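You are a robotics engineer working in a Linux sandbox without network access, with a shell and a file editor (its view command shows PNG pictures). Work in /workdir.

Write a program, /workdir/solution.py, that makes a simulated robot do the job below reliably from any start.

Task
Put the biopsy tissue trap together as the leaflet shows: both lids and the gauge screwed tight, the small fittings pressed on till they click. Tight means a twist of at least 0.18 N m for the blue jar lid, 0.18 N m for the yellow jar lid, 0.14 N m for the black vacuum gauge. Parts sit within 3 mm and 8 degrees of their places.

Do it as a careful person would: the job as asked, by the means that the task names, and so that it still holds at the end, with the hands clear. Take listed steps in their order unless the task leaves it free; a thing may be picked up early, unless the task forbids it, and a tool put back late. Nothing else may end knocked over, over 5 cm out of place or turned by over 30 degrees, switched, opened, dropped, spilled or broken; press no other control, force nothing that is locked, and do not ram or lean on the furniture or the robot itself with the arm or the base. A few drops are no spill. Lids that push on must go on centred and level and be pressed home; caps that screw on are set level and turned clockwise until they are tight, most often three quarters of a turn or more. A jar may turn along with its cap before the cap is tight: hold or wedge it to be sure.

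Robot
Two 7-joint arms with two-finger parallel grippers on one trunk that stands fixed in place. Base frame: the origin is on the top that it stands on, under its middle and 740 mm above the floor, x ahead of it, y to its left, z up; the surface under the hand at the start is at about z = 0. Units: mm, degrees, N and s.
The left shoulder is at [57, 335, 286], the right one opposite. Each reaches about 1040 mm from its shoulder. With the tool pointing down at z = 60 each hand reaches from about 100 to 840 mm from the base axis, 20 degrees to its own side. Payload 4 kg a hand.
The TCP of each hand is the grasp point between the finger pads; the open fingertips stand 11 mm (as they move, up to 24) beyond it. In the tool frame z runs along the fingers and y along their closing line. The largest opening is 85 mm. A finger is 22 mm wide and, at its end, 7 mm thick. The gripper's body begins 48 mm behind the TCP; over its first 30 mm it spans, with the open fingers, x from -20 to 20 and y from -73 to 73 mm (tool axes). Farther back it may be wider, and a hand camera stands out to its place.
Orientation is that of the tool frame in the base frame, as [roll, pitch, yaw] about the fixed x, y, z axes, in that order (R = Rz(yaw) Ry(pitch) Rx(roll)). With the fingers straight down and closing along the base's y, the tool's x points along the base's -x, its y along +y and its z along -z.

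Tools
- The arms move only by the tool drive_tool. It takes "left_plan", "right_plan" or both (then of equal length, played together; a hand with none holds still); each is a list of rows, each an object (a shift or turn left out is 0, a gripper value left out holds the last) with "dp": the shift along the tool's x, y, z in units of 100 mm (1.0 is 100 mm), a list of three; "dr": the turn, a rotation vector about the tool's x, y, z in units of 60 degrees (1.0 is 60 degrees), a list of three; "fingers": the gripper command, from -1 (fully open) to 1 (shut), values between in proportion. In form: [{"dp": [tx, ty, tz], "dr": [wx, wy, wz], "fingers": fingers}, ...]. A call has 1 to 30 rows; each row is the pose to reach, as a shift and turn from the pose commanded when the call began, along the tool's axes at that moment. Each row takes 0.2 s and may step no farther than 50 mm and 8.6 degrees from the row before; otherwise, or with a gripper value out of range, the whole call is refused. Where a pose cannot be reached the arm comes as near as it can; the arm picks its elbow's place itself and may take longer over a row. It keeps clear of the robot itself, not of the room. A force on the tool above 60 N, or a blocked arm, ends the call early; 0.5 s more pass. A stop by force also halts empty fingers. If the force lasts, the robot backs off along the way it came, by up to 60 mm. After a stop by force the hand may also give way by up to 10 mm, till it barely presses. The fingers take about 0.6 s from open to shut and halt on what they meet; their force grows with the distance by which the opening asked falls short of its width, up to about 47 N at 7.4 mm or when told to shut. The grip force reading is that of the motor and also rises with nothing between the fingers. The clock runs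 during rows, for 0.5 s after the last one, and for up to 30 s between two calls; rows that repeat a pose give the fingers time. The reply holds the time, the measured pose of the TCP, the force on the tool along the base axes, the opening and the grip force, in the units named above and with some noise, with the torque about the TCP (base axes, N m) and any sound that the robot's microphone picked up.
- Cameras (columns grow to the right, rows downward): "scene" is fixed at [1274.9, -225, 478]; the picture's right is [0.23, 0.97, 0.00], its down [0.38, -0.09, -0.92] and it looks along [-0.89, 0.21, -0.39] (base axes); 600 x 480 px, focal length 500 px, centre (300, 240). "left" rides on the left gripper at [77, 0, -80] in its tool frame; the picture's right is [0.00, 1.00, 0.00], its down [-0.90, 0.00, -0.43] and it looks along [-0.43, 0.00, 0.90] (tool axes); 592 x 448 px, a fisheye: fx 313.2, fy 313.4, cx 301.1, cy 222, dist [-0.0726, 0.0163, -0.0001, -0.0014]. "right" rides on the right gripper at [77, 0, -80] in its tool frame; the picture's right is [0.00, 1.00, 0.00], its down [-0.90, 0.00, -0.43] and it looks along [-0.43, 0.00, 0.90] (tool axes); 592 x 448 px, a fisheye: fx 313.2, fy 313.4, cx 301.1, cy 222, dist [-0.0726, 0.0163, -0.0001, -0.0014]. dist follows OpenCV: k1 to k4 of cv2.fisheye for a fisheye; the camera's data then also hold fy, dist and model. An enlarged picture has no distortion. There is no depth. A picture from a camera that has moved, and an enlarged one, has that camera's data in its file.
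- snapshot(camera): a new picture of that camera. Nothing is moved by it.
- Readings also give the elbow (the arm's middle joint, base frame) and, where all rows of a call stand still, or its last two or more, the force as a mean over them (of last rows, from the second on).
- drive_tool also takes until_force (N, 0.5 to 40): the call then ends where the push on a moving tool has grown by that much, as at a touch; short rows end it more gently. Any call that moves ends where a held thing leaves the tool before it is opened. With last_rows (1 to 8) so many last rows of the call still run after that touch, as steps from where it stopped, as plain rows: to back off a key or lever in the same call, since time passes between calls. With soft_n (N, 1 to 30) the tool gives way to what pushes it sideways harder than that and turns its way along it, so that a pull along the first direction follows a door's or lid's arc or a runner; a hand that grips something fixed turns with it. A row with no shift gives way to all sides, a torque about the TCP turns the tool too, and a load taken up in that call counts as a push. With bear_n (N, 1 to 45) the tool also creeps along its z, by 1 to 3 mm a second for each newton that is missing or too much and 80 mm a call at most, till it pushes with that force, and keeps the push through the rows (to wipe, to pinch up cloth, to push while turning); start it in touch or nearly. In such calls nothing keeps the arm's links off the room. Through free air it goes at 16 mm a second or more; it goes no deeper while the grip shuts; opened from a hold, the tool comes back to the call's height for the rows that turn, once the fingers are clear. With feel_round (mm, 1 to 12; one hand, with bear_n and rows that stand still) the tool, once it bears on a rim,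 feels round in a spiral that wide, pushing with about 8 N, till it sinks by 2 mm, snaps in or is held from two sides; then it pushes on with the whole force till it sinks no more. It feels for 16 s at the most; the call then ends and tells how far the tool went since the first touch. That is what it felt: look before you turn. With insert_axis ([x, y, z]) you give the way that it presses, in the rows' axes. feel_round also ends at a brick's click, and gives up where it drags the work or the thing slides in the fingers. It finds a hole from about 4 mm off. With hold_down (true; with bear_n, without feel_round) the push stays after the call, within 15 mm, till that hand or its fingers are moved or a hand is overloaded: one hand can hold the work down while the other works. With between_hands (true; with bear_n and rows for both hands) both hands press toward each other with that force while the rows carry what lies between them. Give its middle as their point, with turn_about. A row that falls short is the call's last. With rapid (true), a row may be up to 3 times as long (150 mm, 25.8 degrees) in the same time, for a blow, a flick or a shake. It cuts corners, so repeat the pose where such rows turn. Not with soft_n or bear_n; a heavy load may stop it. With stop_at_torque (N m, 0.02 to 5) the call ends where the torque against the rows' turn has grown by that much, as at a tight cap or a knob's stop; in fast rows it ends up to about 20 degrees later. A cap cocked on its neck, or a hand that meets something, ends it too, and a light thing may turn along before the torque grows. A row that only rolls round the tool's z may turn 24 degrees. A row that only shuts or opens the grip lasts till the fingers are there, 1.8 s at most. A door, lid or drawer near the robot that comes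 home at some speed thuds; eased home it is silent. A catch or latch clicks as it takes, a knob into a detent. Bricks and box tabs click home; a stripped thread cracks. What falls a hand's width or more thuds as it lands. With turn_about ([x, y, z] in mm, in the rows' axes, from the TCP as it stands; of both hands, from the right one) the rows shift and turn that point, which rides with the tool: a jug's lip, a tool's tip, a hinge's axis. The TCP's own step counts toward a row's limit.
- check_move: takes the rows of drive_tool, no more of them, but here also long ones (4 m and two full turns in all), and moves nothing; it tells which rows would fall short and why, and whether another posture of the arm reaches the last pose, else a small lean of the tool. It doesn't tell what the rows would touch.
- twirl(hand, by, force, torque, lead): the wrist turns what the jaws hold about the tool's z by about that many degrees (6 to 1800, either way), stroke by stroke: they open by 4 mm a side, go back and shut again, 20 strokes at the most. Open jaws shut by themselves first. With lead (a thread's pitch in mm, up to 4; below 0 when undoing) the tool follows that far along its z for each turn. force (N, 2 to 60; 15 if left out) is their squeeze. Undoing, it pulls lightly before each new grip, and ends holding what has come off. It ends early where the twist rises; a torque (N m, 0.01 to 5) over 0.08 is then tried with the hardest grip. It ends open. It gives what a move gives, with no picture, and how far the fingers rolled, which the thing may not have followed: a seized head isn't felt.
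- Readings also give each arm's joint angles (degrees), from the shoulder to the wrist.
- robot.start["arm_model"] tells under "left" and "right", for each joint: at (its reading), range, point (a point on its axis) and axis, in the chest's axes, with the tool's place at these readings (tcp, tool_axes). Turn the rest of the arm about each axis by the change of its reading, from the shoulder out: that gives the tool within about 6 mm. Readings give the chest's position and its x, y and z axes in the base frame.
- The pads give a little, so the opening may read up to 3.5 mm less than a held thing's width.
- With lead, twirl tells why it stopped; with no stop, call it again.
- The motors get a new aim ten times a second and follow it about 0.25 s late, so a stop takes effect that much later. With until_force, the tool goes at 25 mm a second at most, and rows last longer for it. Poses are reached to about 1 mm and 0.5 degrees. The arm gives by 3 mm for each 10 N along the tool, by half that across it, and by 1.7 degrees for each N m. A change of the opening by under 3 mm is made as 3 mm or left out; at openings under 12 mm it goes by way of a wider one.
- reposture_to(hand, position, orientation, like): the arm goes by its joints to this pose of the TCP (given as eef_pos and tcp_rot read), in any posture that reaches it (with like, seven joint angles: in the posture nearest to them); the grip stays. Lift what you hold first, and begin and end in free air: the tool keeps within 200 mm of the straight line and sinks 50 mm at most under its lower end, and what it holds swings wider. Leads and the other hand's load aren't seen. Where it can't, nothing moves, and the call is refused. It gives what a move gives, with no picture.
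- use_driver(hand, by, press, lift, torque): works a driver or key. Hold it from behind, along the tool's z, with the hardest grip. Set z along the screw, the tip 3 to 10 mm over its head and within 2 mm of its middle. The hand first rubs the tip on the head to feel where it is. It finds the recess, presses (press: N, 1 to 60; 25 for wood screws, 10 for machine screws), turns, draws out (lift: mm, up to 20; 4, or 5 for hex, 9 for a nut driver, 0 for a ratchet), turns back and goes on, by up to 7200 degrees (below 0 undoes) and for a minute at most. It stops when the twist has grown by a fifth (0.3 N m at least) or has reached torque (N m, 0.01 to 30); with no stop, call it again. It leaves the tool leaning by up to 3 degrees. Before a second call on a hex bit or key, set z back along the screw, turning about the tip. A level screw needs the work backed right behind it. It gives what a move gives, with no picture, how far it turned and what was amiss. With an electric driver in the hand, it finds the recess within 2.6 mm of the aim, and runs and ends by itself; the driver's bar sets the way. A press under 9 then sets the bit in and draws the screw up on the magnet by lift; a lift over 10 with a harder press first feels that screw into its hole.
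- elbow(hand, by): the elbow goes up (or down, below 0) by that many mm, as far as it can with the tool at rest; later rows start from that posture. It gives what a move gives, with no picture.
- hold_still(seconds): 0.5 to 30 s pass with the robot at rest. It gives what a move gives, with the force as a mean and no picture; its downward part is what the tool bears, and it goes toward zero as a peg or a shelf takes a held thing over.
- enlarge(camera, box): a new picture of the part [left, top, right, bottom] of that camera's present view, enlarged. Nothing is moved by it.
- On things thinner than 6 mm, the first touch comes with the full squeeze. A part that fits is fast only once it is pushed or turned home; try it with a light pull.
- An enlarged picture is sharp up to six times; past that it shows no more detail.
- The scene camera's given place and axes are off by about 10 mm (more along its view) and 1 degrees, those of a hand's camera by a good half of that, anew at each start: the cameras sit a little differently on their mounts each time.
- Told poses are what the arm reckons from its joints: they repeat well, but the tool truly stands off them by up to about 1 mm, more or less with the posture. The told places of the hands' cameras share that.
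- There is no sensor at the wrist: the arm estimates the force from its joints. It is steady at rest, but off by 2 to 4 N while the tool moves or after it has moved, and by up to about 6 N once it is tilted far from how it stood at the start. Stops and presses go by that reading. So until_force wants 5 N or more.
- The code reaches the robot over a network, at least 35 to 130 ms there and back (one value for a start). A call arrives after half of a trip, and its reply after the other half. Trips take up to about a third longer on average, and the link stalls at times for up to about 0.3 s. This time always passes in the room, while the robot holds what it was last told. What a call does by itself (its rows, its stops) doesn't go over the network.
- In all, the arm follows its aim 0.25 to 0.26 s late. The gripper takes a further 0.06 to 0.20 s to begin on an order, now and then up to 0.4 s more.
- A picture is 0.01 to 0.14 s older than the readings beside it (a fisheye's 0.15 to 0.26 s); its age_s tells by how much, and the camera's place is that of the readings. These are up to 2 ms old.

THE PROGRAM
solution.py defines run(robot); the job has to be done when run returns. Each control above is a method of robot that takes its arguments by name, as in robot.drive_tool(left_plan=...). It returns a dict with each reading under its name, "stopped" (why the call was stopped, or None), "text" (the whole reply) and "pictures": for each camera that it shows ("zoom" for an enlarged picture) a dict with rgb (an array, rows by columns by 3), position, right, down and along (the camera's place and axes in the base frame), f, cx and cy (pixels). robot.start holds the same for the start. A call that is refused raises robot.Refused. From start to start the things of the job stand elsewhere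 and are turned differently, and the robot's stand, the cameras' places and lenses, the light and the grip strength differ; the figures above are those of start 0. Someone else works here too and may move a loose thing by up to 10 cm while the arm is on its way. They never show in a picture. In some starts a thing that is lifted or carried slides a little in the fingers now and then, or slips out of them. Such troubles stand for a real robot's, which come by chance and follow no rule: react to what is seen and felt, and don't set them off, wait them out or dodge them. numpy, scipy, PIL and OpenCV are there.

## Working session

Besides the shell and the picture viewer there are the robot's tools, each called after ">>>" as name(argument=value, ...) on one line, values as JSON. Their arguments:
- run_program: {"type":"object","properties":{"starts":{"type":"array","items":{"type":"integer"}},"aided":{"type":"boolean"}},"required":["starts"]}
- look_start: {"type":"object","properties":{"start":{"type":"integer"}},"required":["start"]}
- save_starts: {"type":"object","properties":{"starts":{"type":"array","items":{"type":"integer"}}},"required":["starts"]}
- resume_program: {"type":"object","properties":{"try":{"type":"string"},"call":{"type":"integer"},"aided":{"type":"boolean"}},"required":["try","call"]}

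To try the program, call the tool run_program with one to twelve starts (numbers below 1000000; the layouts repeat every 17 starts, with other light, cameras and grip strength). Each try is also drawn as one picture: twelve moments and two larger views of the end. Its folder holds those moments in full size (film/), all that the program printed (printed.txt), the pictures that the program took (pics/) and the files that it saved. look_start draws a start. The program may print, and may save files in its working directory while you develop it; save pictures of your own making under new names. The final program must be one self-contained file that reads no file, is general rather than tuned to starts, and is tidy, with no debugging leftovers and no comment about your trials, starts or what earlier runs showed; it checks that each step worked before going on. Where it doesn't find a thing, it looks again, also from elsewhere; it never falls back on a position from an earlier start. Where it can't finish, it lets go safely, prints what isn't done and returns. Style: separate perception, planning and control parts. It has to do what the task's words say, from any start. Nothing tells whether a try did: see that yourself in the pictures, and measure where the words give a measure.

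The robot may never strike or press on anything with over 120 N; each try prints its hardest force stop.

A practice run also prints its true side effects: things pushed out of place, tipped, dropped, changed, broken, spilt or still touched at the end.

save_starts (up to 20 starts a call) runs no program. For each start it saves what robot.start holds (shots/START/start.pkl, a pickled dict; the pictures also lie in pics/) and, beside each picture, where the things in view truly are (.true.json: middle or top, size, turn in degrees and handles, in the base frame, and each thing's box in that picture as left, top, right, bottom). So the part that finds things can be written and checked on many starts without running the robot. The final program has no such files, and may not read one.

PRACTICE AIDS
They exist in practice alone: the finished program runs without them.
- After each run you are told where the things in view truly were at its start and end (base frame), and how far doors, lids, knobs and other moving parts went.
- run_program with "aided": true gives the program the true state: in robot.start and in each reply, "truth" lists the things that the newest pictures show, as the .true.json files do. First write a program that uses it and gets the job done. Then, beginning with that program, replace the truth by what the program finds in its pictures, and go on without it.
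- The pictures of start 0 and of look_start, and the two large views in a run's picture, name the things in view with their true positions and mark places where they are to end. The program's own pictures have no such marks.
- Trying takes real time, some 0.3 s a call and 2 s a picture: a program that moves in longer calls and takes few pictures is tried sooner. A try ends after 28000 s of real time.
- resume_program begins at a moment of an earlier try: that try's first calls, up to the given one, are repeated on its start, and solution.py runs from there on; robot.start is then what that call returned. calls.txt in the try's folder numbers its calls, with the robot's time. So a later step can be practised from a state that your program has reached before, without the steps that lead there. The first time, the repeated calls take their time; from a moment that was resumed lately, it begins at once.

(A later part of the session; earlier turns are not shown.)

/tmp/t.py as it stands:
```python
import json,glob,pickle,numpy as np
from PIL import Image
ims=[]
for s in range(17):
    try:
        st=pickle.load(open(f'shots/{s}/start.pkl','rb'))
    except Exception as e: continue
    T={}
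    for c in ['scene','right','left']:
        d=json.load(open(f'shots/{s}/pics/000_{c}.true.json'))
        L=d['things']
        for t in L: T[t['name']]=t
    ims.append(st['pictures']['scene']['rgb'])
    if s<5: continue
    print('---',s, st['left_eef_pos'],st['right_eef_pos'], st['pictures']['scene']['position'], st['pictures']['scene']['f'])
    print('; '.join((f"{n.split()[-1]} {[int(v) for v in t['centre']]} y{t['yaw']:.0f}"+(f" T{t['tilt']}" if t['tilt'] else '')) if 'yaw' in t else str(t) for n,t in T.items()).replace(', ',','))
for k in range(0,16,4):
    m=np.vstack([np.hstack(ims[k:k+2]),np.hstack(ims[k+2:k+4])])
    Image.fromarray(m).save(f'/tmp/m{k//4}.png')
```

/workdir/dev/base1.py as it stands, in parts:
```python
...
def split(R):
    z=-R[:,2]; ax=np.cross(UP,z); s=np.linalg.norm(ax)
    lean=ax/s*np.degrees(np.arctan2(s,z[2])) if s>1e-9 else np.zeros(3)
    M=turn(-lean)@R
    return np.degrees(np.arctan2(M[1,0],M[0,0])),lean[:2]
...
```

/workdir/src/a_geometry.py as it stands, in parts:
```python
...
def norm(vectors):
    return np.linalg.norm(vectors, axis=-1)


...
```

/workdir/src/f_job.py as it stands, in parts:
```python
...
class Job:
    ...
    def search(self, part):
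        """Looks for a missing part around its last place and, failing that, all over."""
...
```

```bash
cd /workdir && sed -n '/^\[716 /,/^\[822 /p' runs/034_start37/log.txt | sed 's/ J \[[^]]*\] E [0-9]*//; s/the force on the tool changed by as much as was asked.*/TOUCH/' | cut -c1-170
```

```text
[716 1241]     r 2  [317.7 191.6  31.5] F [ 1.5  0.9 -0.6] Mz -0.18 op 38.0
[716 1241] centre 1 [-0.35, 0.15, 0.29] rot [-0.   0.1  0.2]
[717 1242]     r 2  [317.7 191.6  31.5] F [ 1.5  1.2 -0.4] Mz -0.18 op 18.0
[718 1244]     r 4  [317.7 191.8  56.9] F [ 0.6 -1.1  0.3] Mz -0.28 op 18.0
[719 1247]     r 13  [435.  168.5  85.4] F [ 0.4 -0.2  0.9] Mz -0.11 op 18.0
[720 1249]     r 9  [504.6 141.8 100.1] F [-0.2  0.7  1. ] Mz -0.16 op 18.0
[722 1249] held hose barb 0.45 foot [-0.2 -0.3 27.2] moved [-0.6 -0.3 -0.3] rot [ 0.   0.5 -0. ] err [-0.8  0.6 -0.1] tilt 0.4/0
[722 1249] check_stand True 0.77 [488.7  53.2  -0.1] yaw -130.8 moved [-0.2 -0.1  0. ]
[722 1249] seat hose barb [0. 0. 0.]
[723 1252]     r 7  [504.6 143.2  72.1] F [-1.  -0.1 -0.6] Mz -0.15 op 18.0
[724 1253]     r 2  [505.5 142.6  61.4] F [-0.9 -0.7  0.5] Mz -0.06 op 18.0
[724 1253] centre 1 [0.17, -0.0, 0.35] rot [-0.1 -0.1  0.1]
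[725 1254]     r 5 {'until_force': 7} [505.  143.2  50.7] F [-2.  -2.5  4.5] Mz -0.08 op 18.0
[725 1254] insert hose barb True foot-seat [-0.3  0.6  1.7] F [-2.  -2.5  4.5]
[726 1256]     r 2  [504.9 143.2  50.6] F [-0.5 -1.5  0.6] Mz -0.09 op 37.7
[727 1258]     r 4  [505.4 142.3  92.2] F [ 0.4  0.3 -0.9] Mz -0.2 op 37.7
[728 1260]     r 9  [466.6  97.2 143.4] F [ 0.5 -0.7  1.6] Mz -0.21 op 37.7
[730 1260] check_stand True 0.85 [488.8  53.7  -0.3] yaw -130.7 moved [ 0.2  0.4 -0.2]
[730 1260] mounted hose barb 0.74 [-0.8 -0.   1.9] err [0.2 1.4 0.6] tilt 0.2/0
[731 1263]     r 8  [505.7 143.4 102.7] F [ 0.4 -0.1  0.9] Mz -0.08 op 0.0
[732 1264]     r 2  [504.7 143.3  83.3] F [0.2 0.5 0.6] Mz -0.09 op 0.0
[732 1264] centre 1 [-0.53, -0.11, -0.35] rot [0.2 0.1 0. ]
[733 1266]     r 5 {'until_force': 6} [505.5 143.6  78.6] F [0.8 0.4 1.2] Mz -0.05 op 0.0 stopped in row 5 (right hand): TOUCH
[734 1267]     r 4 {'bear_n': 15} [506.  144.1  78.3] F [-1.4 -2.1 14.2] Mz -0.08 op 0.0
[735 1269]     r 4 {'bear_n': 25} [506.9 144.9  78.1] F [-2.9 -3.2 24.6] Mz -0.07 op 0.0
[736 1270]     r 4 {'bear_n': 35} [507.  144.7  78. ] F [-5.7 -5.4 35.5] Mz -0.11 op 0.0
[737 1272]     r 4 {'bear_n': 45} [507.1 144.7  78. ] F [-7.6 -8.6 45.1] Mz -0.07 op 0.0
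[738 1274]     r 8 {'until_force': 11} [507.4 145.   78.6] F [1.6 0.2 2.1] Mz -0.09 op 0.0 stopped in row 8 (right hand): TOUCH
[739 1275]     r 3  [507.6 144.3 122.5] F [-1.2  0.8 -0.2] Mz -0.27 op 0.0
[739 1275] TROUBLE the hose barb has not clicked
[740 1276]     r 4  [507.1 144.8 200.3] F [0.4 0.  0.9] Mz -0.1 op 0.0
[741 1279]     r 9  [466.   99.2 143.6] F [0.8 0.  2.2] Mz -0.09 op 0.0
[743 1279] check_stand True 0.87 [489.1  53.9  -0.4] yaw -130.7 moved [ 0.3  0.2 -0. ]
[743 1279] mounted hose barb 0.77 [-0.2 -0.4  2. ] err [-0.1  1.4  0.7] tilt 0.2/0
[744 1282]     r 8  [504.7 143.8 103.3] F [-0.4  0.2  0.4] Mz -0.13 op 0.0
[745 1283]     r 2  [504.7 143.9  83.7] F [ 0.8  0.5 -0.1] Mz -0.13 op 0.0
[745 1283] centre 1 [-0.21, 0.48, 0.1] rot [-0.1  0.1  0. ]
[746 1285]     r 6 {'until_force': 6} [504.9 143.9  78.6] F [-0.1  0.5  0.9] Mz -0.1 op 0.0 stopped in row 6 (right hand): TOUCH
[747 1286]     r 4 {'bear_n': 15} [506.2 145.1  78.4] F [-2.1 -1.9 15.2] Mz -0.09 op 0.0
[748 1288]     r 4 {'bear_n': 25} [506.6 145.7  78.2] F [-4.5 -5.3 25.7] Mz -0.17 op 0.0
[749 1289]     r 4 {'bear_n': 35} [506.7 145.6  78.2] F [-5.4 -6.6 34.7] Mz -0.14 op 0.0
[750 1290]     r 4 {'bear_n': 45} [506.7 145.6  78.1] F [ -8.8 -10.1  44.7] Mz -0.15 op 0.0
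[751 1293]     r 8 {'until_force': 11} [507.4 145.7  78.7] F [-0.6  0.8  2.1] Mz -0.07 op 0.0 stopped in row 8 (right hand): TOUCH
[752 1294]     r 3  [506.8 146.  122.4] F [ 0.3  0.9 -0.3] Mz -0.14 op 0.0
[752 1294] TROUBLE the hose barb has not clicked
[753 1295]     r 4  [506.3 144.9 199.5] F [1.  0.  0.3] Mz -0.17 op 0.0
[754 1298]     r 9  [466.4  97.9 144.6] F [ 1.4 -0.8  1.1] Mz 0.02 op 0.0
[756 1298] check_stand True 0.85 [489.   53.8  -0.4] yaw -130.7 moved [-0.1 -0.1 -0.1]
[756 1298] mounted hose barb 0.76 [-0.3 -0.4  2. ] err [-0.2  0.4  0.6] tilt 0.2/0
[757 1301]     r 8  [505.2 143.6 103.3] F [1.8 0.2 0.5] Mz -0.17 op 0.0
[758 1302]     r 2  [504.6 143.7  83.6] F [1.  0.9 0.9] Mz -0.04 op 0.0
[758 1302] centre 1 [-0.27, 0.31, 0.06] rot [0.1 0.1 0. ]
[759 1304]     r 6 {'until_force': 6} [505.2 143.8  78.6] F [0.6 0.3 2.1] Mz -0.17 op 0.0 stopped in row 6 (right hand): TOUCH
[760 1305]     r 4 {'bear_n': 15} [505.6 144.   78.5] F [-1.4 -1.7 14.1] Mz -0.2 op 0.0
[761 1306]     r 4 {'bear_n': 25} [506.7 145.5  78. ] F [-2.1 -2.3 23.8] Mz -0.15 op 0.0
[762 1308]     r 4 {'bear_n': 35} [506.7 145.5  77.9] F [-5.7 -6.4 35.2] Mz -0.16 op 0.0
[763 1309]     r 4 {'bear_n': 45} [506.7 145.5  77.9] F [-8.  -8.1 44.6] Mz -0.16 op 0.0
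[764 1311]     r 8 {'until_force': 11} [506.6 145.3  77.4] F [ 0.  -0.9  0.8] Mz -0.04 op 0.0 heard: snap stopped in row 8 (right hand): TOUCH
[765 1313]     r 3  [506.4 145.  123.2] F [ 0.3 -0.6 -0.6] Mz -0.22 op 0.0
[765 1313] ===== regulator knob real 2299
[766 1316]     r 8  [375.2 123.5 120.4] F [ 0.5 -0.8 -0.3] Mz -0.16 op 46.4
[767 1318]     r 7  [241.5  63.7 118.8] F [-0.5 -0.8  1.4] Mz -0.23 op 46.4
[768 1319]     r 5  [204.1  37.1 118.1] F [0.7 0.3 0.4] Mz -0.14 op 46.4
[769 1319] check_part regulator knob True 0.92 moved [-0.7  0.  -0. ] err [-0.7  0.3 -0. ] tilt 0.0/0
[770 1319] take regulator knob right yaw 140 lean 0 op 46 None
[771 1322]     r 9  [159.2  73.1  55.6] F [ 0.  -0.3 -0.3] Mz -0.09 op 46.4
[772 1322] check_part regulator knob True 0.91 moved [ 0.2 -0.7  0. ] err [-0.6 -0.5  0. ] tilt 0.0/0
[773 1324]     r 2  [159.2  73.2  55.9] F [-0.1 -0.3 -0.3] Mz -0.1 op 46.4
[774 1325]     r 6 {'until_force': 10} [159.8  72.   28.6] F [-0.9  0.4  0.6] Mz -0.19 op 46.4
[775 1326]     r 2  [159.9  72.3  29.1] F [-0.9  0.4  0.6] Mz -0.19 op 46.4
[775 1326] centre 1 [0.47, -0.24, 0.31] rot [ 0.1  0.  -0. ]
[776 1332] MOVED trap fittings tray [-9.  1.  0.]
[776 1332]     r 2  [160.2  72.7  30.1] F [-0.4 -1.1  3.1] Mz -0.46 op 28.7
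[776 1332] TROUBLE the fingers shut to 29 mm on the regulator knob
[777 1333]     r 2  [159.3  72.8  29. ] F [-0.7 -0.3  0.8] Mz -0.07 op 40.9
[778 1336]     r 9  [159.4  72.4 200.4] F [ 1.6 -0.5  0. ] Mz -0.23 op 40.9
[779 1339]     r 10  [203.1  35.3 117.5] F [ 0.9 -1.   1.2] Mz -0.04 op 45.5
[780 1339] check_part regulator knob True 0.92 moved [-1.2 -1.  -0. ] err [-0.7  0.6  0. ] tilt 0.0/0
[781 1339] take regulator knob right yaw 40 lean 0 op 46 None
[782 1342]     r 11  [184.2  52.6  96.9] F [0.1 0.  1.4] Mz -0.17 op 45.5
[783 1346]     r 13  [158.6  71.9  55.5] F [0.1 0.1 1.9] Mz -0.15 op 45.5
[784 1346] check_part regulator knob True 0.74 moved [-0.  -0.1  0. ] err [-0.8  0.5  0.1] tilt 0.0/0
[785 1347]     r 2  [158.6  72.1  55.7] F [0.2 0.1 1.8] Mz -0.15 op 45.5
[786 1349]     r 6 {'until_force': 10} [157.2  72.3  32.2] F [-2.2 -1.3  9.1] Mz -0.1 op 46.4
[786 1349] TROUBLE the fingers met something on their way to the regulator knob
[787 1351]     r 9  [157.8  72.6 196.6] F [-0.1 -1.3 -1.2] Mz -0.24 op 45.5
[788 1354]     r 9  [114.5  34.2 117.6] F [-0.3  1.   2.3] Mz -0.09 op 45.5
[789 1354] check_part regulator knob True 0.90 moved [ 0.7  0.2 -0. ] err [-0.1  0.7  0.1] tilt 0.0/0
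[790 1354] take regulator knob right yaw 50 lean 0 op 46 None
[791 1357]     r 9  [159.6  71.1  55.8] F [0.7 0.4 1. ] Mz -0.11 op 45.5
[792 1357] check_part regulator knob True 0.71 moved [-0.7 -0.5 -0. ] err [-0.7  0.1  0. ] tilt 0.0/0
[793 1358]     r 2  [158.5  71.5  56.2] F [1.  0.9 1.2] Mz -0.15 op 45.5
[794 1360]     r 6 {'until_force': 10} [158.2  71.1  28.4] F [0.2 0.1 1.2] Mz 0.1 op 45.5
[795 1361]     r 2  [158.2  71.3  28.9] F [0.2 0.1 1.1] Mz 0.1 op 45.5
[795 1361] centre 1 [-0.08, 0.16, 0.1] rot [-0.3 -0.2  0. ]
[796 1362]     r 2  [158.1  71.3  28.8] F [-0.1  0.8  1.1] Mz -0.13 op 25.5
[797 1364]     r 4  [158.4  70.6  53.9] F [-0.6  1.3 -0.4] Mz -0.08 op 25.5
[798 1367]     r 11  [340.5  75.1  79.1] F [-0.2  0.1  1.3] Mz -0.01 op 25.5
[799 1369]     r 7  [437.1  46.   87.1] F [1.6 0.6 0.5] Mz 0.01 op 25.5
[801 1369] held regulator knob 0.83 foot [ 0.2 -0.2 28.5] moved [ 0.3 -0.2 -0.3] rot [-0.  -0.2 -0. ] err [-0.4  0.3 -0.4] tilt 0.1/0
[801 1369] check_stand True 0.80 [488.9  54.1   0.3] yaw -130.8 moved [-0.1  0.3  0.8]
[801 1369] seat regulator knob [-0.  0.  0.]
[802 1371]     r 6  [434.4  61.4  73.6] F [1.6 1.1 1.3] Mz 0.05 op 25.5
[803 1372]     r 2  [434.4  60.9  62.8] F [1.5 1.4 1.3] Mz 0.07 op 25.5
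[804 1373]     r 2  [435.2  61.4  65.6] F [1.3 1.4 1.2] Mz -0.15 op 25.5
[805 1374]     r 2  [435.   61.7  63.2] F [1.  1.1 1. ] Mz -0.18 op 25.5
[806 1375]     r 2  [435.   60.8  65.5] F [0.6 1.  0.3] Mz -0.23 op 25.5
[807 1376]     r 2  [435.   61.1  62.8] F [0.3 1.  0.3] Mz -0.17 op 25.5
[807 1376] centre 5 [0.08, -0.0, 0.03] rot [-0.   0.1 -0.3]
[808 1378] MOVED trap stand [0. 1. 0.]
[808 1378]     r 5 {'until_force': 7} [434.6  61.   57.5] F [0.  0.2 0.1] Mz -0.2 op 25.5 stopped in row 5 (right hand): TOUCH
[809 1379]     r 3  [434.8  61.4  68.2] F [-0.7  0.3  0.6] Mz -0.13 op 25.5
[809 1379] insert regulator knob False foot-seat [-0.1  0.3 17.4] F [-0.7  0.3  0.6]
[810 1381]     r 7  [436.9  46.2 101.5] F [ 0.   0.6 -0.5] Mz -0.11 op 25.5
[812 1381] held regulator knob 0.80 foot [ 0.2 -0.5 28.5] moved [ 0.  -0.3  0. ] rot [-0. -0. -0.] err [-0.8  0.5  0. ] tilt 0.1/0
[812 1381] check_stand True 0.79 [488.8  53.9   0.3] yaw -130.8 moved [-0.1 -0.2  0. ]
[812 1381] seat regulator knob [-0.  0.  0.]
[813 1384]     r 7  [435.5  60.8  74.2] F [0.  0.4 0.9] Mz -0.17 op 25.5
[814 1384]     r 2  [434.8  60.6  63.6] F [-0.1  1.3  0.5] Mz -0.09 op 25.5
[815 1385]     r 2  [435.1  60.7  65.5] F [0.2 0.8 0.6] Mz -0.18 op 25.5
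[816 1386]     r 2  [435.2  61.   62.4] F [0.3 0.2 1.6] Mz -0.09 op 25.5
[816 1386] centre 3 [0.11, 0.09, -0.39] rot [-0.1  0.1  0.2]
[817 1388]     r 5 {'until_force': 7} [434.4  60.8  57.9] F [ 0.1 -0.9  1.8] Mz -0.26 op 25.5 stopped in row 5 (right hand): TOUCH
[818 1392] MOVED trap stand [ 0. -1.  0.]
[818 1392]     r 3 {'bear_n': 10, 'feel_round': 2.5} [434.1  60.9  52. ] F [ 1.1 -0.6  2. ] Mz -0.19 op 25.5 the right tool went since the first touch: [-0.9, -0.1, -6.0]
[819 1393]     r 4 {'bear_n': 2} [434.4  61.1  52. ] F [ 1.3 -0.3  1.7] Mz -0.18 op 25.5
[819 1393] insert regulator knob True foot-seat [-0.6  0.3  1.2] F [ 1.3 -0.3  1.7]
[820 1394]     r 2  [434.4  60.8  50.9] F [ 1.  -0.4  1.3] Mz -0.16 op 46.1
[821 1395]     r 3  [434.1  61.4  78.5] F [ 0.4  0.4 -0.1] Mz -0.13 op 46.1
[822 1399]     r 14  [404.1  10.3 129.9] F [0.4 0.4 0. ] Mz 0.0 op 46.1
```

```bash
cd /workdir && python3 - <<'EOF'
import re,glob,numpy as np
for f in sorted(glob.glob('runs/029_start*/log.txt')+glob.glob('runs/034_start*/log.txt')):
    part='';rows=[];prev=None
    def flush():
        global rows
        if rows: print(f[5:16],part[:16].ljust(16),' '.join(rows))
        rows=[]
    for l in open(f):
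        if '=====' in l: flush(); part=l.split('=====')[1].split('real')[0].strip()
        m=re.search(r"\]     ([lr]) \d+ (\{.*?\})? ?\[([^\]]*)\] F \[([^\]]*)\] Mz \S+ op (\S+)",l)
        if not m: continue
        p=np.array(m[3].split(),float);F=np.array(m[4].split(),float);o=m[2] or ''
        if float(m[5])<1 and ('bear_n' in o or "'until_force': 11" in o):
            sh=np.array([60,330 if m[1]=='l' else -330]);u=p[:2]-sh;R=np.linalg.norm(u);u/=R
            if not rows: rows.append(f'R{R:.0f} z{p[2]:.0f}')
            d=F-prev
            rows.append(f"{F[2]:.0f}:({d[:2]@u:.0f},{d[0]*-u[1]+d[1]*u[0]:.0f})"+('*' if 'snap' in l or 'click' in l else ''))
        else: flush(); prev=F
    flush()
EOF
```

```text
029_start0/ check valve      R508 z147 15:(-2,-0)*
029_start0/ air filter       R475 z148 15:(-1,-0) 25:(-3,-1) 34:(-5,-1)*
029_start2/ check valve      R449 z148 18:(-1,-0) 25:(-3,-0)*
029_start2/ hose barb        R392 z79 15:(-2,1) 23:(-6,1)*
029_start2/ regulator knob   R496 z65 15:(-3,-1) 26:(-6,1) 35:(-8,-0) 46:(-11,0)*
029_start2/ silencer         R542 z74 14:(-3,-0)*
029_start20 check valve      R548 z148 16:(-3,-1) 24:(-2,-1) 34:(-5,-2)*
029_start20 air filter       R540 z148 15:(-2,-0) 23:(-2,1)*
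029_start28 check valve      R365 z148 15:(-2,-1) 26:(-3,-2)*
029_start28 air filter       R446 z148 15:(1,-2) 24:(-0,-2) 35:(-3,-2)*
029_start28 hose barb        R362 z79 14:(-2,0) 25:(-5,-0)*
029_start28 regulator knob   R458 z65 15:(-3,1) 26:(-6,0) 35:(-7,1)*
034_start37 check valve      R547 z148 16:(-1,1) 24:(-2,0) 34:(-7,-0)*
034_start37 air filter       R537 z148 15:(1,-0) 24:(-1,-1) 36:(-3,-1)*
034_start37 hose barb        R651 z78 14:(-3,-0) 25:(-5,0) 36:(-9,1) 45:(-12,-0) 2:(0,-1)
034_start37 hose barb        R652 z78 15:(-3,-0) 26:(-7,-1) 35:(-9,-1) 45:(-14,-1) 2:(-0,1)
034_start37 hose barb        R651 z78 14:(-3,0) 24:(-4,0) 35:(-9,0) 45:(-12,1) 1:(-1,-0)*
034_start37 regulator knob   R542 z64 14:(-4,-1) 25:(-8,-0)*
034_start37 silencer         R460 z75 16:(-3,0) 25:(-6,1)*
034_start45 check valve      R468 z148 14:(-0,0) 25:(-2,1)*
034_start45 air filter       R445 z148 14:(-1,-1) 25:(-3,-1) 34:(-4,-2)*
034_start45 hose barb        R361 z78 14:(-2,1)*
034_start45 regulator knob   R457 z65 15:(-3,0) 25:(-5,-1) 37:(-8,-1)*
034_start45 silencer         R500 z75 15:(-2,-1) 25:(-4,-0) 35:(-8,-0)*
```

```bash
cd /workdir && ls && wc -l src/* && cat build.sh && cat src/a_geometry.py src/b_models.py
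```

```text
__pycache__
build.sh
dev
pics
runs
shots
solution.py
src
start0
   247 src/a_geometry.py
   172 src/b_models.py
   603 src/c_perception.py
   496 src/d_planning.py
   204 src/e_control.py
   504 src/f_job.py
   141 src/z_debug.py
    17 src/z_exp.py
  2384 total
#!/bin/sh
# build.sh [debug [exp]]
cd /workdir; cat src/[a-y]_*.py > solution.py
for t in "$@"; do cat src/z_$t.py >> solution.py; done
python3 -m py_compile solution.py && wc -l solution.py
"""Puts the biopsy tissue trap together with a two-armed robot.

The file has five parts: geometry, models of the things, perception, planning and control,
followed by the job that ties them together. Units are mm, degrees and N throughout.
"""
from contextlib import contextmanager
from copy import copy
from dataclasses import dataclass, replace
from functools import cached_property, lru_cache
from itertools import groupby

import cv2
import numpy as np
from scipy.optimize import least_squares
from scipy.spatial import ConvexHull, cKDTree
from scipy.spatial.transform import Rotation


class Trouble(Exception):
    """A step did not work out; it may be tried again."""


# ======================================================================================
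# Geometry
# ======================================================================================

UP = np.array([0.0, 0.0, 1.0])


def turn(x=0.0, y=0.0, z=0.0):
    """The rotation matrix of a rotation vector."""
    return Rotation.from_rotvec([x, y, z], degrees=True).as_matrix()


def turn_of(matrix):
    """The rotation vector of a rotation matrix."""
    return Rotation.from_matrix(matrix).as_rotvec(degrees=True)


def wrap(angle):
    return (angle + 180.0) % 360.0 - 180.0


def norm(vectors):
    return np.linalg.norm(vectors, axis=-1)


def unit(vectors):
    return vectors / (norm(vectors)[..., None] + 1e-12)


def bearing(vector):
    """The direction of a vector as seen from above."""
    return np.degrees(np.arctan2(vector[1], vector[0]))


def heading(angle):
    """The level unit vector with that bearing."""
    return turn(z=angle)[:, 0]


def lattice(*axes):
    """All combinations of the values on the axes, one per row."""
    return np.stack(np.meshgrid(*axes, indexing="ij"), -1).reshape(-1, len(axes)).astype(float)


def spread(low, high, step):
    """The middles of equal pieces, at most a step long, that fill an interval."""
    count = max(1, int(np.ceil((high - low) / step)))
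    return low + (high - low) * (np.arange(count) + 0.5) / count


class Pose:
    """A rigid placement with rotation R and position p; `@` applies it to poses or points."""

    def __init__(self, R=None, p=(0, 0, 0)):
        self.R = np.eye(3) if R is None else np.array(R, float)
        self.p = np.array(p, float)

    def __matmul__(self, other):
        if isinstance(other, Pose):
            return Pose(self.R @ other.R, self.R @ other.p + self.p)
        return np.asarray(other, float) @ self.R.T + self.p

    @property
    def inverse(self):
        return Pose(self.R.T, -self.R.T @ self.p)

    @property
    def axis(self):
        return self.R[:, 2]

    @property
    def tilt(self):
        """The angle between the z axis and the vertical."""
        return np.degrees(np.arccos(np.clip(self.R[2, 2], -1, 1)))

    def shifted(self, shift):
        return Pose(self.R, self.p + shift)

    def raised(self, height):
        return self.shifted(height * UP)

    def turned(self, rotation, about):
        """This pose, turned about a point of the outer frame."""
        return Pose(rotation @ self.R, about + rotation @ (self.p - about))

    def nudged(self, change, about=(0, 0, 0)):
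        """This pose after a shift and a turn (six numbers) in its own axes."""
        return self @ Pose().turned(turn(*change[3:]), np.array(about, float)).shifted(change[:3])


class Lathe:
    """A solid of revolution; its profile lists (radius, height, colour of the next stretch)."""

    GRAIN = 0.1

    def __init__(self, profile, pose=Pose(), clear=False, smooth=()):
        self.profile = np.array([corner[:2] for corner in profile], float)
        self.colours = [corner[2] if len(corner) > 2 else None for corner in profile]
        self.pose, self.clear = pose, clear
        self.creases = [corner for k, corner in enumerate(self.profile)
                        if corner[0] > 0 and k not in smooth]

    def stretches(self):
        return zip(self.profile, self.profile[1:], self.colours)

    @staticmethod
    def _swept(radius, height, angle):
        return np.stack(np.broadcast_arrays(
            radius * np.cos(angle), radius * np.sin(angle), height), -1)

    def outline(self, eye, step):
        """Points on the creases and silhouettes seen from the eye, and their directions."""
        eye = self.pose.inverse @ eye
        points, tangents = [np.zeros((0, 3))], [np.zeros((0, 3))]
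        for radius, height in self.creases:
            angles = spread(0, 2 * np.pi, min(step / radius, 0.8))
            points.append(self._swept(radius, height, angles))
            tangents.append(self._swept(1, 0, angles + np.pi / 2))
        for (r0, z0), (r1, z1), _ in self.stretches():
            if z1 - z0 < 1.5:
                continue
            slope = (r1 - r0) / (z1 - z0)
            cosine = (r0 + slope * (eye[2] - z0)) / (norm(eye[:2]) + 1e-9)
            heights = spread(z0, z1, step)
            for side in (-1, 1) if abs(cosine) < 1 else ():
                angle = np.arctan2(eye[1], eye[0]) + side * np.arccos(cosine)
                points.append(self._swept(r0 + slope * (heights - z0), heights, angle))
                tangents.append(self._swept(slope + 0 * heights, 1, angle))
        return self.pose @ np.vstack(points), np.vstack(tangents) @ self.pose.R.T

    def skin(self, step):
        """Patches of surface points, each with its normals and its colour."""
        for start, end, colour in self.stretches():
            along = unit(end - start)
            for way in spread(0, norm(end - start), step):
                radius, height = start + way * along
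                angles = spread(0, 2 * np.pi, step / max(radius, 1))
                yield (self.pose @ self._swept(radius, height, angles),
                       self._swept(along[1], -along[0], angles) @ self.pose.R.T, colour)

    @cached_property
    def _section(self):
        corners = np.vstack([self.profile, self.profile[[-1, 0]] * [0, 1] - [1, 0]])
        corners = np.round((corners - [0, self.profile[:, 1].min() - 1]) / self.GRAIN)
        section = np.zeros(corners.max(0)[::-1].astype(int) + 5, np.uint8)
        cv2.fillPoly(section, [corners.astype(np.int32)], 1)
        return cv2.erode(section, np.ones((3, 3))) > 0

    def blocks(self, points, eye):
        """Whether this solid lies between each point and the eye."""
        points, eye = self.pose.inverse @ points, self.pose.inverse @ eye
        rays, size = unit(eye - points), norm(self.profile).max()
        hidden = (norm(np.cross(points, rays)) < size) & (not self.clear)
        points, rays = points[hidden], rays[hidden]
        first = np.maximum(-(points * rays).sum(1, keepdims=True) - size, 0)
        ways = first + np.r_[np.arange(0.4, 4, 0.5), np.arange(4, 2 * size, 1.8)]
        ways = np.minimum(ways, norm(eye - points)[:, None])
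        probes = points[:, None] + rays[:, None] * ways[..., None]
        rows = (probes[..., 2] - self.profile[:, 1].min() + 1) / self.GRAIN + 0.5
        columns = np.hypot(probes[..., 0], probes[..., 1]) / self.GRAIN + 0.5
        height, width = self._section.shape
        hidden[hidden] = self._section[np.clip(rows, 0, height - 1).astype(int),
                                       np.minimum(columns, width - 1).astype(int)].any(1)
        return hidden


class Block:
    """A cuboid, given by its extent along each of its axes."""

    def __init__(self, x, y, z, colour=None, pose=Pose()):
        self.low, self.high = np.sort(np.array([x, y, z], float)).T
        self.colour, self.pose = colour, pose

    def _grid(self, step, spanned, ends):
        return lattice(*[spread(self.low[k], self.high[k], step) if k in spanned else ends(k)
                         for k in range(3)])

    def outline(self, eye, step):
        edges = [self._grid(step, [k], lambda j: [self.low[j], self.high[j]]) for k in range(3)]
        tangents = np.repeat(self.pose.R.T, [len(edge) for edge in edges], axis=0)
        return self.pose @ np.vstack(edges), tangents

    def skin(self, step):
        for k in range(3):
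            for side, end in ((-1, self.low[k]), (1, self.high[k])):
                face = self._grid(step, {0, 1, 2} - {k}, lambda _: [end])
                yield self.pose @ face, face * 0 + side * self.pose.R[:, k], self.colour

    def blocks(self, points, eye):
        points, eye = self.pose.inverse @ points, self.pose.inverse @ eye
        rays = eye - points + 1e-9
        near, far = (self.low + 0.1 - points) / rays, (self.high - 0.1 - points) / rays
        return (np.maximum(np.minimum(near, far).max(-1), 0)
                < np.minimum(np.maximum(near, far).min(-1), 1))


class Shape:
    """A rigid thing made of lathes and blocks. `grain` is the spacing of its sample points."""

    def __init__(self, *solids, grain=2.5):
        self.solids, self.grain = solids, grain
        patches = [patch for solid in solids for patch in solid.skin(grain)]
        self.points = np.vstack([patch[0] for patch in patches])
        self.normals = np.vstack([patch[1] for patch in patches])
        self.colours = np.concatenate([[patch[2] or ""] * len(patch[0]) for patch in patches])
        self.middle = (self.points.min(0) + self.points.max(0)) / 2
        self.height = self.points[:, 2].max()
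        self.radius = norm(self.points - self.middle).max()

    def blocks(self, points, eye):
        return np.any([solid.blocks(points, eye) for solid in self.solids], axis=0)

    def outline(self, eye, step):
        """The edge points that the shape does not hide itself, and their directions."""
        points, tangents = map(np.vstack, zip(*[s.outline(eye, step) for s in self.solids]))
        shown = ~self.blocks(points, eye)
        return points[shown], tangents[shown]

    def coloured_spots(self, eye, count=90):
        """Some surface points of known colour that face the eye, and their colours."""
        facing = (unit(eye - self.points) * self.normals).sum(1) > 0.35
        chosen = np.flatnonzero(facing & (self.colours != ""))
        chosen = chosen[::max(1, len(chosen) // count)]
        chosen = chosen[~self.blocks(self.points[chosen], eye)]
        return self.points[chosen], self.colours[chosen]


# ======================================================================================
# Models of the things
# ======================================================================================

TRAY_HALF = np.array([110.0, 140.0])
TRAY_FLOOR, TRAY_RIM = 4.0, 12.0
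STUD_Y, STUD_TOP, BAR_TOP = -46.0, 31.0, 22.0
BLUE_X, YELLOW_X, RING_Y = -42.0, 42.0, 30.0
BARB_X, GAUGE_X, KNOB_X, SILENCER_X = -78.0, -30.0, 30.0, 76.0


def socket(radius, colour):
    """The start of a profile: the underside of a fitting, with its bore."""
    return [(0, 9), (4.2, 9), (4.2, 0, colour), (radius, 0, colour)]


def spigot(foot, top, colour, radius=4.0):
    """The end of a profile: a pin with a bevelled tip."""
    return [(radius, foot, colour), (radius, top - 1, colour), (radius - 1, top, colour), (0, top)]


def jar_shape(radius, height):
    wall = [(0, 0), (radius, 0), (radius, height), (radius - 3.3, height)]
    stripes = [Lathe([(radius, z)], clear=True) for z in (21.7, 29.7, 39.0)]
    return Shape(Lathe(wall, clear=True), *stripes, grain=3.0)


def cup_shape(radius, inside, height, colour):
    return Shape(Lathe([(0, 0, colour), (radius, 0), (radius, height - 8, colour),
                        (radius, height, colour), (inside, height, colour),
                        (inside, height - 15), (inside, 3), (0, 3)], smooth=(2, 5)), grain=3.0)


def lid_shape(radius, colour):
    return Shape(Lathe([(0, 18), (radius - 3, 18), (radius - 3, 0, colour), (radius, 0, colour),
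                        (radius, 20.5, colour), (radius - 1.5, 22, colour)]
                       + spigot(22, 31, colour)))


def pipe_shape():
    def tube(start, end):
        along = np.subtract(end, start).astype(float)
        lean = turn(x=-np.degrees(np.arctan2(along[1], along[2])))
        return Lathe([(0, 0), (6, 0, "grey"), (6, norm(along)), (0, norm(along))],
                     Pose(lean, start), smooth=(1, 2))

    solids = [tube((0, -35, 34), (0, 35, 34))]
    for side in (-1, 1):
        solids += [Lathe(socket(8.5, "grey") + [(8.5, 16, "grey"), (6, 16), (0, 16)],
                         Pose(p=(0, 42 * side, 0))),
                   tube((0, 42 * side, 16), (0, 42 * side, 28)),
                   tube((0, 41 * side, 29), (0, 37 * side, 33))]
    return Shape(*solids)


def stand_shape(colours):
    solids = [Block((-100, 100), (-66, 66), (0, 6)), Block((-94, 94), (-59.3, -32.8), (6, BAR_TOP))]
    for x, outside, colour in zip((BLUE_X, YELLOW_X), (29.95, 24.9), colours):
        inside = outside - 4.38
        solids.append(Lathe([(inside, 6), (outside, 6, colour), (outside, 22, colour),
                             (inside + 1.5, 22, colour), (inside, 20.5, colour), (inside, 6)],
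                            Pose(p=(x, RING_Y, 0)), smooth=(5,)))
    for x, radius in ((BARB_X, 4), (GAUGE_X, 3), (KNOB_X, 4), (SILENCER_X, 4)):
        solids.append(Lathe(spigot(BAR_TOP, STUD_TOP, None, radius), Pose(p=(x, STUD_Y, 0))))
    return Shape(*solids, grain=3.0)


EMPTY_STAND = stand_shape(("blue", "yellow"))
STAND = stand_shape((None, None))  # the jars hide the colours of its rings
TRAY = Shape(*[Block((side * 107, side * 110), (-128, 128), (3, TRAY_RIM)) for side in (-1, 1)],
             *[Block((-98, 98), (side * 137, side * 140), (3, TRAY_RIM)) for side in (-1, 1)],
             *[Block((-9, 9), (0, 3), (3, TRAY_RIM), pose=Pose(turn(z=-45 * a * b), (103 * a, 133 * b, 0)))
               for a in (-1, 1) for b in (-1, 1)], grain=4.0)
SHOULDER = np.array([60.0, 330.0, 285.8])
# The robot's own mast and the two columns that carry its arms.
TRUNK = Shape(Lathe([(47, 0), (47, 47), (40, 50), (32, 84)]), Block((-95, 66), (-25, 25), (84, 105)),
              Block((-60, 14), (-13, 13), (105, 500)),
              *[Lathe([(47, 0), (47, 330), (0, 330)], Pose(p=SHOULDER * [1, side, 0]))
                for side in (-1, 1)], grain=6.0)
TRUNK_SCREENS = [Block((-95, 66), (-40, 40), (0, 105)), Block((-60, 14), (-13, 13), (105, 500)),
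                 Block((13, 107), (283, 377), (0, 400)), Block((13, 107), (-283, -377), (0, 400))]
LEAFLET = Shape(Block((-210, 210), (-96, 96), (0, 3)),
                Block((-210, 210), (0, 4), (0, 300), "grey", Pose(turn(x=-30), (0, -96, 5))),
                grain=6.0)


@dataclass(eq=False)
class Part:
    """A part of the trap and how it is mounted."""

    name: str
    shape: Shape
    colour: str          # what to look for first; "" for glass and mirror metal
    seat: tuple          # its foot on the finished trap, in the stand's frame
    joint: str           # "drop", "screw" or "press"
    entry: float         # the height of the rim or pin that its foot has to pass
    width: float         # between the fingers
    tips: float          # how far over its foot the fingertips hold it
    waist: float         # where along its axis it is held while it lies
    carriers: tuple = () # the parts that it sits in or on, if not the stand itself
    round: bool = True   # whether it looks the same from all sides
    travel: float = 0.0  # how far it sinks as it is screwed or pressed home
    turns: float = 0.0   # the turns of its thread

    @cached_property
    def lowest(self):
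        """The height of its foot where the fingers let go of it."""
        if self.joint == "drop":
            return max(self.seat[2], self.entry + 1.5 - self.tips)
        return self.seat[2] + self.travel

    @cached_property
    def core(self):
        """A point within the part."""
        return np.array([0, 0, self.shape.height / 2 if self.round else self.waist])

    @cached_property
    def rests(self):
        """The poses in which it can rest on a level top at height 0, its core over the origin."""
        tilts = [0.0, 90.0]
        if self.round:
            profile = self.shape.solids[0].profile
            section = np.vstack([profile, profile * [-1, 1]])
            hull = ConvexHull(section)
            tilts = []
            for ends, (across, along, _) in zip(section[hull.simplices], hull.equations):
                span = np.sort((ends - self.core[1:]) @ [-along, across])
                if across > -1e-6 and span[1] - span[0] > 7 and span[0] < 3 and span[1] > -6:
                    tilts.append(np.degrees(np.arctan2(abs(across), -along)))
        poses = [Pose(turn(y=tilt)) @ Pose(p=-self.core) for tilt in sorted(tilts)]
        return [pose.raised(-(pose @ self.shape.points)[:, 2].min()) for pose in poses]


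BLUE, YELLOW = (BLUE_X, RING_Y), (YELLOW_X, RING_Y)
PARTS = {part.name: part for part in (
    Part("collecting jar", jar_shape(25, 70), "", (*BLUE, 6), "drop", 22, 50, 44, 45),
    Part("overflow jar", jar_shape(20, 56), "", (*YELLOW, 6), "drop", 22, 40, 32, 35),
    Part("tissue basket", cup_shape(21.1, 18.6, 75, "green"), "green", (*BLUE, 10), "drop",
         76, 42, 62, 50, ("collecting jar",)),
    Part("float cage", cup_shape(16.17, 13.3, 61, "grey"), "grey", (*YELLOW, 10), "drop",
         62, 32, 48, 40, ("overflow jar",)),
    Part("float", Shape(Lathe([(0, 0, "orange"), (10, 0, "orange"), (12, 2, "orange"),
                               (12, 25, "orange"), (9, 28, "orange"), (0, 28)])),
         "orange", (*YELLOW, 14), "drop", 71, 24, 17, 16, ("float cage",)),
    Part("blue lid", lid_shape(28.28, "blue"), "blue", (*BLUE, 67.7), "screw",
         76, 56, 6, 13, ("collecting jar",), travel=6.3, turns=1.5),
    Part("yellow lid", lid_shape(23.27, "yellow"), "yellow", (*YELLOW, 53.7), "screw",
         62, 46, 6, 13, ("overflow jar",), travel=6.3, turns=1.5),
    Part("check valve", Shape(Lathe(socket(9, "purple") + [(9, 21.2, "purple"), (8.2, 22, "purple")]
                                    + spigot(22, 33, "purple")), grain=2.0),
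         "purple", (*BLUE, 90), "press", 99, 18, 7, 12, ("blue lid",), travel=1.0),
    Part("air filter", Shape(Lathe(socket(9, "grey") + [
        (9, 14, "grey"), (16, 14, "grey"), (18, 16), (18, 18, "green"), (18, 22), (18, 24, "grey"),
        (16, 26, "grey"), (9, 26, "grey"), (9, 36, "grey")] + spigot(36, 47, "grey"))),
         "grey", (*YELLOW, 76), "press", 85, 36, 12, 20, ("yellow lid",), travel=1.0),
    Part("link pipe", pipe_shape(), "grey", (0, RING_Y, 112), "drop",
         123, 12, 26, 34, ("check valve", "air filter"), round=False),
    Part("vacuum gauge", Shape(Lathe(socket(10, None) + [
        (10, 13), (19, 13, "black"), (19, 24.6), (17.2, 26, "grey"), (0, 26)])),
         "grey", (GAUGE_X, STUD_Y, BAR_TOP), "screw", STUD_TOP, 38, 11, 19, travel=3.0, turns=3.0),
    Part("hose barb", Shape(Lathe(socket(9, None) + [
        (9, 13), (8.2, 14), (3.8, 14), (3.8, 22.5), (5.6, 22.5), (3.8, 32), (0, 32)]), grain=2.0),
         "", (BARB_X, STUD_Y, BAR_TOP), "press", STUD_TOP, 18, 3, 9, travel=1.0),
    Part("regulator knob", Shape(Lathe(socket(13.18, "red") + [
        (13.18, 17, "red"), (12.18, 18, "red"), (0, 18)])),
         "red", (KNOB_X, STUD_Y, BAR_TOP), "press", STUD_TOP, 26, 5, 10, travel=1.0),
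    Part("silencer", Shape(Lathe(socket(9, "brass") + [
        (9, 12), (7.6, 12, "brass"), (7.5, 26, "brass"), (5.5, 28, "brass"), (0, 28)]), grain=2.0),
         "brass", (SILENCER_X, STUD_Y, BAR_TOP), "press", STUD_TOP, 18, 3, 11, travel=1.0),
)}
```

```bash
cd /workdir && cat src/e_control.py
```

```text
# ======================================================================================
# Control
# ======================================================================================

class Slipped(Trouble):
    """The held part has left the fingers."""


class Link:
    """The connection to the robot: its latest readings and the sounds heard so far."""

    def __init__(self, robot):
        self.robot, self.readings, self.sounds = robot, dict(robot.start), []

    def call(self, tool, **arguments):
        try:
            reply = getattr(self.robot, tool)(**arguments)
        except self.robot.Refused as refusal:
            raise Trouble(f"{tool} was refused: {refusal}") from refusal
        self.readings.update(reply)
        self.sounds += [line for line in reply["text"].splitlines() if line.startswith("heard")]
        return reply

    def clicked_since(self, mark):
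        return any("snap" in sound or "click" in sound for sound in self.sounds[mark:])


class Arm:
    """One arm with its gripper and its camera."""

    def __init__(self, link, name, side):
        self.link, self.name, self.side = link, name, side
        self.camera = Camera()
        self.lens = Picture(link.robot.start["pictures"][name], Camera())
        self.lens_at = self.pose.inverse @ self.lens.told
        self.aim = self.pose  # the pose that the arm was last told to take
        self.part, self.held = None, None  # what it holds, and its pose in the tool's frame
        self.width = 0.0  # the opening at its last grip

    def reading(self, key):
        return self.link.readings[f"{self.name}_{key}"]

    @property
    def pose(self):
        angles = Rotation.from_euler("xyz", self.reading("tcp_rot"), degrees=True)
        return Pose(angles.as_matrix(), self.reading("eef_pos"))

    @property
    def opening(self):
        return float(np.clip(self.reading("opening"), 0, OPEN))

    @property
    def yaw(self):
        return yaw_and_lean(self.pose)[0]

    @property
    def load(self):
        """The points of what it holds, in the tool's frame."""
        return self.part and self.held @ self.part.shape.points

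    @property
    def contorted(self):
        """Whether the wrist has got into a posture from which planned routes would not work."""
        twist, flex = self.reading("joint angles")[4:6]
        return flex < -20 or abs(twist) > 150

    def _drive(self, rows, **options):
        """Plays rows; gives why they ended early, or None."""
        stop = self.link.call("drive_tool", **{f"{self.name}_plan": rows}, **options)["stopped"]
        if self.part and ("left the tool" in (stop or "") or self.opening < self.width - 6):
            self.aim = self.pose
            raise Slipped(f"the {self.part.name} slipped out of the fingers")
        return stop

    def _row(self, pose):
        step = self.aim.inverse @ pose
        return {"dp": (step.p / 100).tolist(), "dr": (turn_of(step.R) / 60).tolist()}

    def follow(self, poses, stride=40.0, opening=None, **options):
        """Moves through poses in rows at most a stride long; gives why it stopped, or None."""
        dense = []
        for start, end in zip([self.aim] + poses, poses):
            change = turn_of(start.R.T @ end.R)
            count = int(np.ceil(max(norm(end.p - start.p) / stride, norm(change) / 7.5, 1e-9)))
            dense += [Pose(start.R @ turn(*share * change), start.p + share * (end.p - start.p))
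                      for share in np.arange(1, count + 1) / count]
        for first in range(0, len(dense), 30):
            chunk = dense[first:first + 30]
            rows = [self._row(pose) for pose in chunk]
            if opening is not None:
                rows[0]["fingers"] = 1 - 2 * opening / OPEN
            stop, reached = self._drive(rows, **options), self.pose
            miss, twist = reached.p - chunk[-1].p, turn_of(reached.R @ chunk[-1].R.T)
            # The aim is not reported; while the arm runs free it is pulled toward the readings.
            self.aim = reached if stop or norm(miss) > 3 else Pose(
                turn(*0.35 * twist) @ chunk[-1].R, chunk[-1].p + 0.35 * miss)
            if stop:
                return stop
        return None

    def move(self, poses, stride=40.0, opening=None):
        """Moves through free air and comes to rest."""
        stop = self.follow(poses + poses[-1:], stride, opening)
        if stop:
            raise Trouble(f"the {self.name} hand was stopped on its way: {stop}")
        if norm(self.pose.p - poses[-1].p) > 5:
            raise Trouble(f"the {self.name} hand fell short of its goal")

    def centre(self, pose, within=0.35):
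        """Comes down onto a pose, again if need be, till the hand is right over it."""
        for _ in range(4):
            self.move([pose])
            if norm((self.pose.p - pose.p)[:2]) < within:
                return
            self.move([pose.raised(3)])
        self.move([pose])

    def feel(self, pose, force=6.0, stride=3.0):
        """Moves slowly toward a pose; True if it meets something first."""
        stop = self.follow([pose], stride, until_force=force)
        return stop is not None or norm(self.pose.p - pose.p) > 3

    def set_fingers(self, opening):
        self._drive([{"fingers": 1 - 2 * float(opening) / OPEN}] * 2)

    def grip(self, part, width):
        self.set_fingers(0)
        self.width = self.opening
        if not width - 5 < self.opening < width + 2.5:
            raise Trouble(f"the fingers shut to {self.opening:.0f} mm on the {part.name}")

    def release(self, opening):
        self.part = self.held = None
        self.set_fingers(opening)

    def bear(self, force, rows=4, more=0.0):
        """Pushes along the tool with a force that is `more` above the last one."""
        # Pushing makes the arm creep away from its shoulder; this leans it back.
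        inward = self.pose.R.T @ unit((shoulder(self.side) - self.pose.p) * [1, 1, 0])
        self._drive([{"dp": (inward * 0.06 * more / 100).tolist()}] * rows, bear_n=force)
        self.aim = self.pose

    def feel_round(self, force, radius):
        """Pushes straight down and feels round for the hole or the pin under the held part."""
        self._drive([{}] * 3, bear_n=force, feel_round=radius,
                    insert_axis=(self.pose.R.T @ -UP).tolist())
        self.bear(2)

    def wiggle(self, force, radius):
        """Pushes along the tool while it goes round a small circle, so that a cap drops home."""
        shifts = [self.pose.R.T @ heading(angle) * radius for angle in range(0, 541, 45)]
        self._drive([{"dp": (shift / 100).tolist()} for shift in shifts] + [{}] * 2, bear_n=force)
        self.aim = self.pose

    def roll(self, angle, stride, **options):
        """Turns the tool about its axis; gives how far it went and whether it was stopped."""
        before, count = self.reading("joint angles")[6], int(np.ceil(abs(angle) / stride))
        rows = [{"dr": [0, 0, float(angle * k / count / 60)]} for k in range(1, count + 1)]
        start = self.pose
        stop = self._drive(rows, **options)
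        self.aim = self.pose
        went = turn_of(start.R.T @ self.pose.R)[2]
        guess = np.sign(angle) * abs(self.reading("joint angles")[6] - before)
        return guess + wrap(went - guess), stop is not None

    def lift_elbow(self):
        """Brings the elbow back up if it has sunk."""
        if self.reading("elbow")[2] < posture(self.side, self.pose)[1][2] - 25:
            self.link.call("elbow", hand=self.name, by=400)

    def reposture(self, pose):
        angles = Rotation.from_matrix(pose.R).as_euler("xyz", degrees=True)
        self.link.call("reposture_to", hand=self.name, position=pose.p.tolist(),
                       orientation=angles.tolist(), like=posture(self.side, pose)[0].tolist())
        self.aim = self.pose

    def _picture(self, data, screens):
        own = [(block, self.pose) for block in finger_blocks(self.opening)]
        return Picture(data, self.camera, own + list(screens))

    def snapshot(self, screens=()):
        data = self.link.call("snapshot", camera=self.name)["pictures"][self.name]
        return self._picture(data, screens)

    def enlarge(self, box, screens=()):
        box = [float(edge) for edge in box]
        data = self.link.call("enlarge", camera=self.name, box=box)["pictures"]["zoom"]
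        return self._picture(data, screens)

    def panorama(self, screens=()):
        """A picture, and the two halves of its free part enlarged."""
        halves = [self.enlarge([left, 30, left + 230, 260], screens) for left in (70, 300)]
        return [self.snapshot(screens)] + halves

    def zoom(self, points, margin, screens=()):
        """An enlarged picture of some points and a margin around them."""
        local = (self.pose @ self.lens_at @ self.camera.mount).inverse @ points
        pixels, size = self.lens.pixels(local), np.array(self.lens.rgb.shape[1::-1])
        half = np.ptp(pixels, axis=0).max() / 2 + margin * self.lens.focal[0] / norm(local).mean()
        half = np.clip(half, 40, 0.4 * size.min())
        middle = np.clip((pixels.min(0) + pixels.max(0)) / 2, half, size - half)
        return self.enlarge(np.r_[middle - half, middle + half], screens)
```

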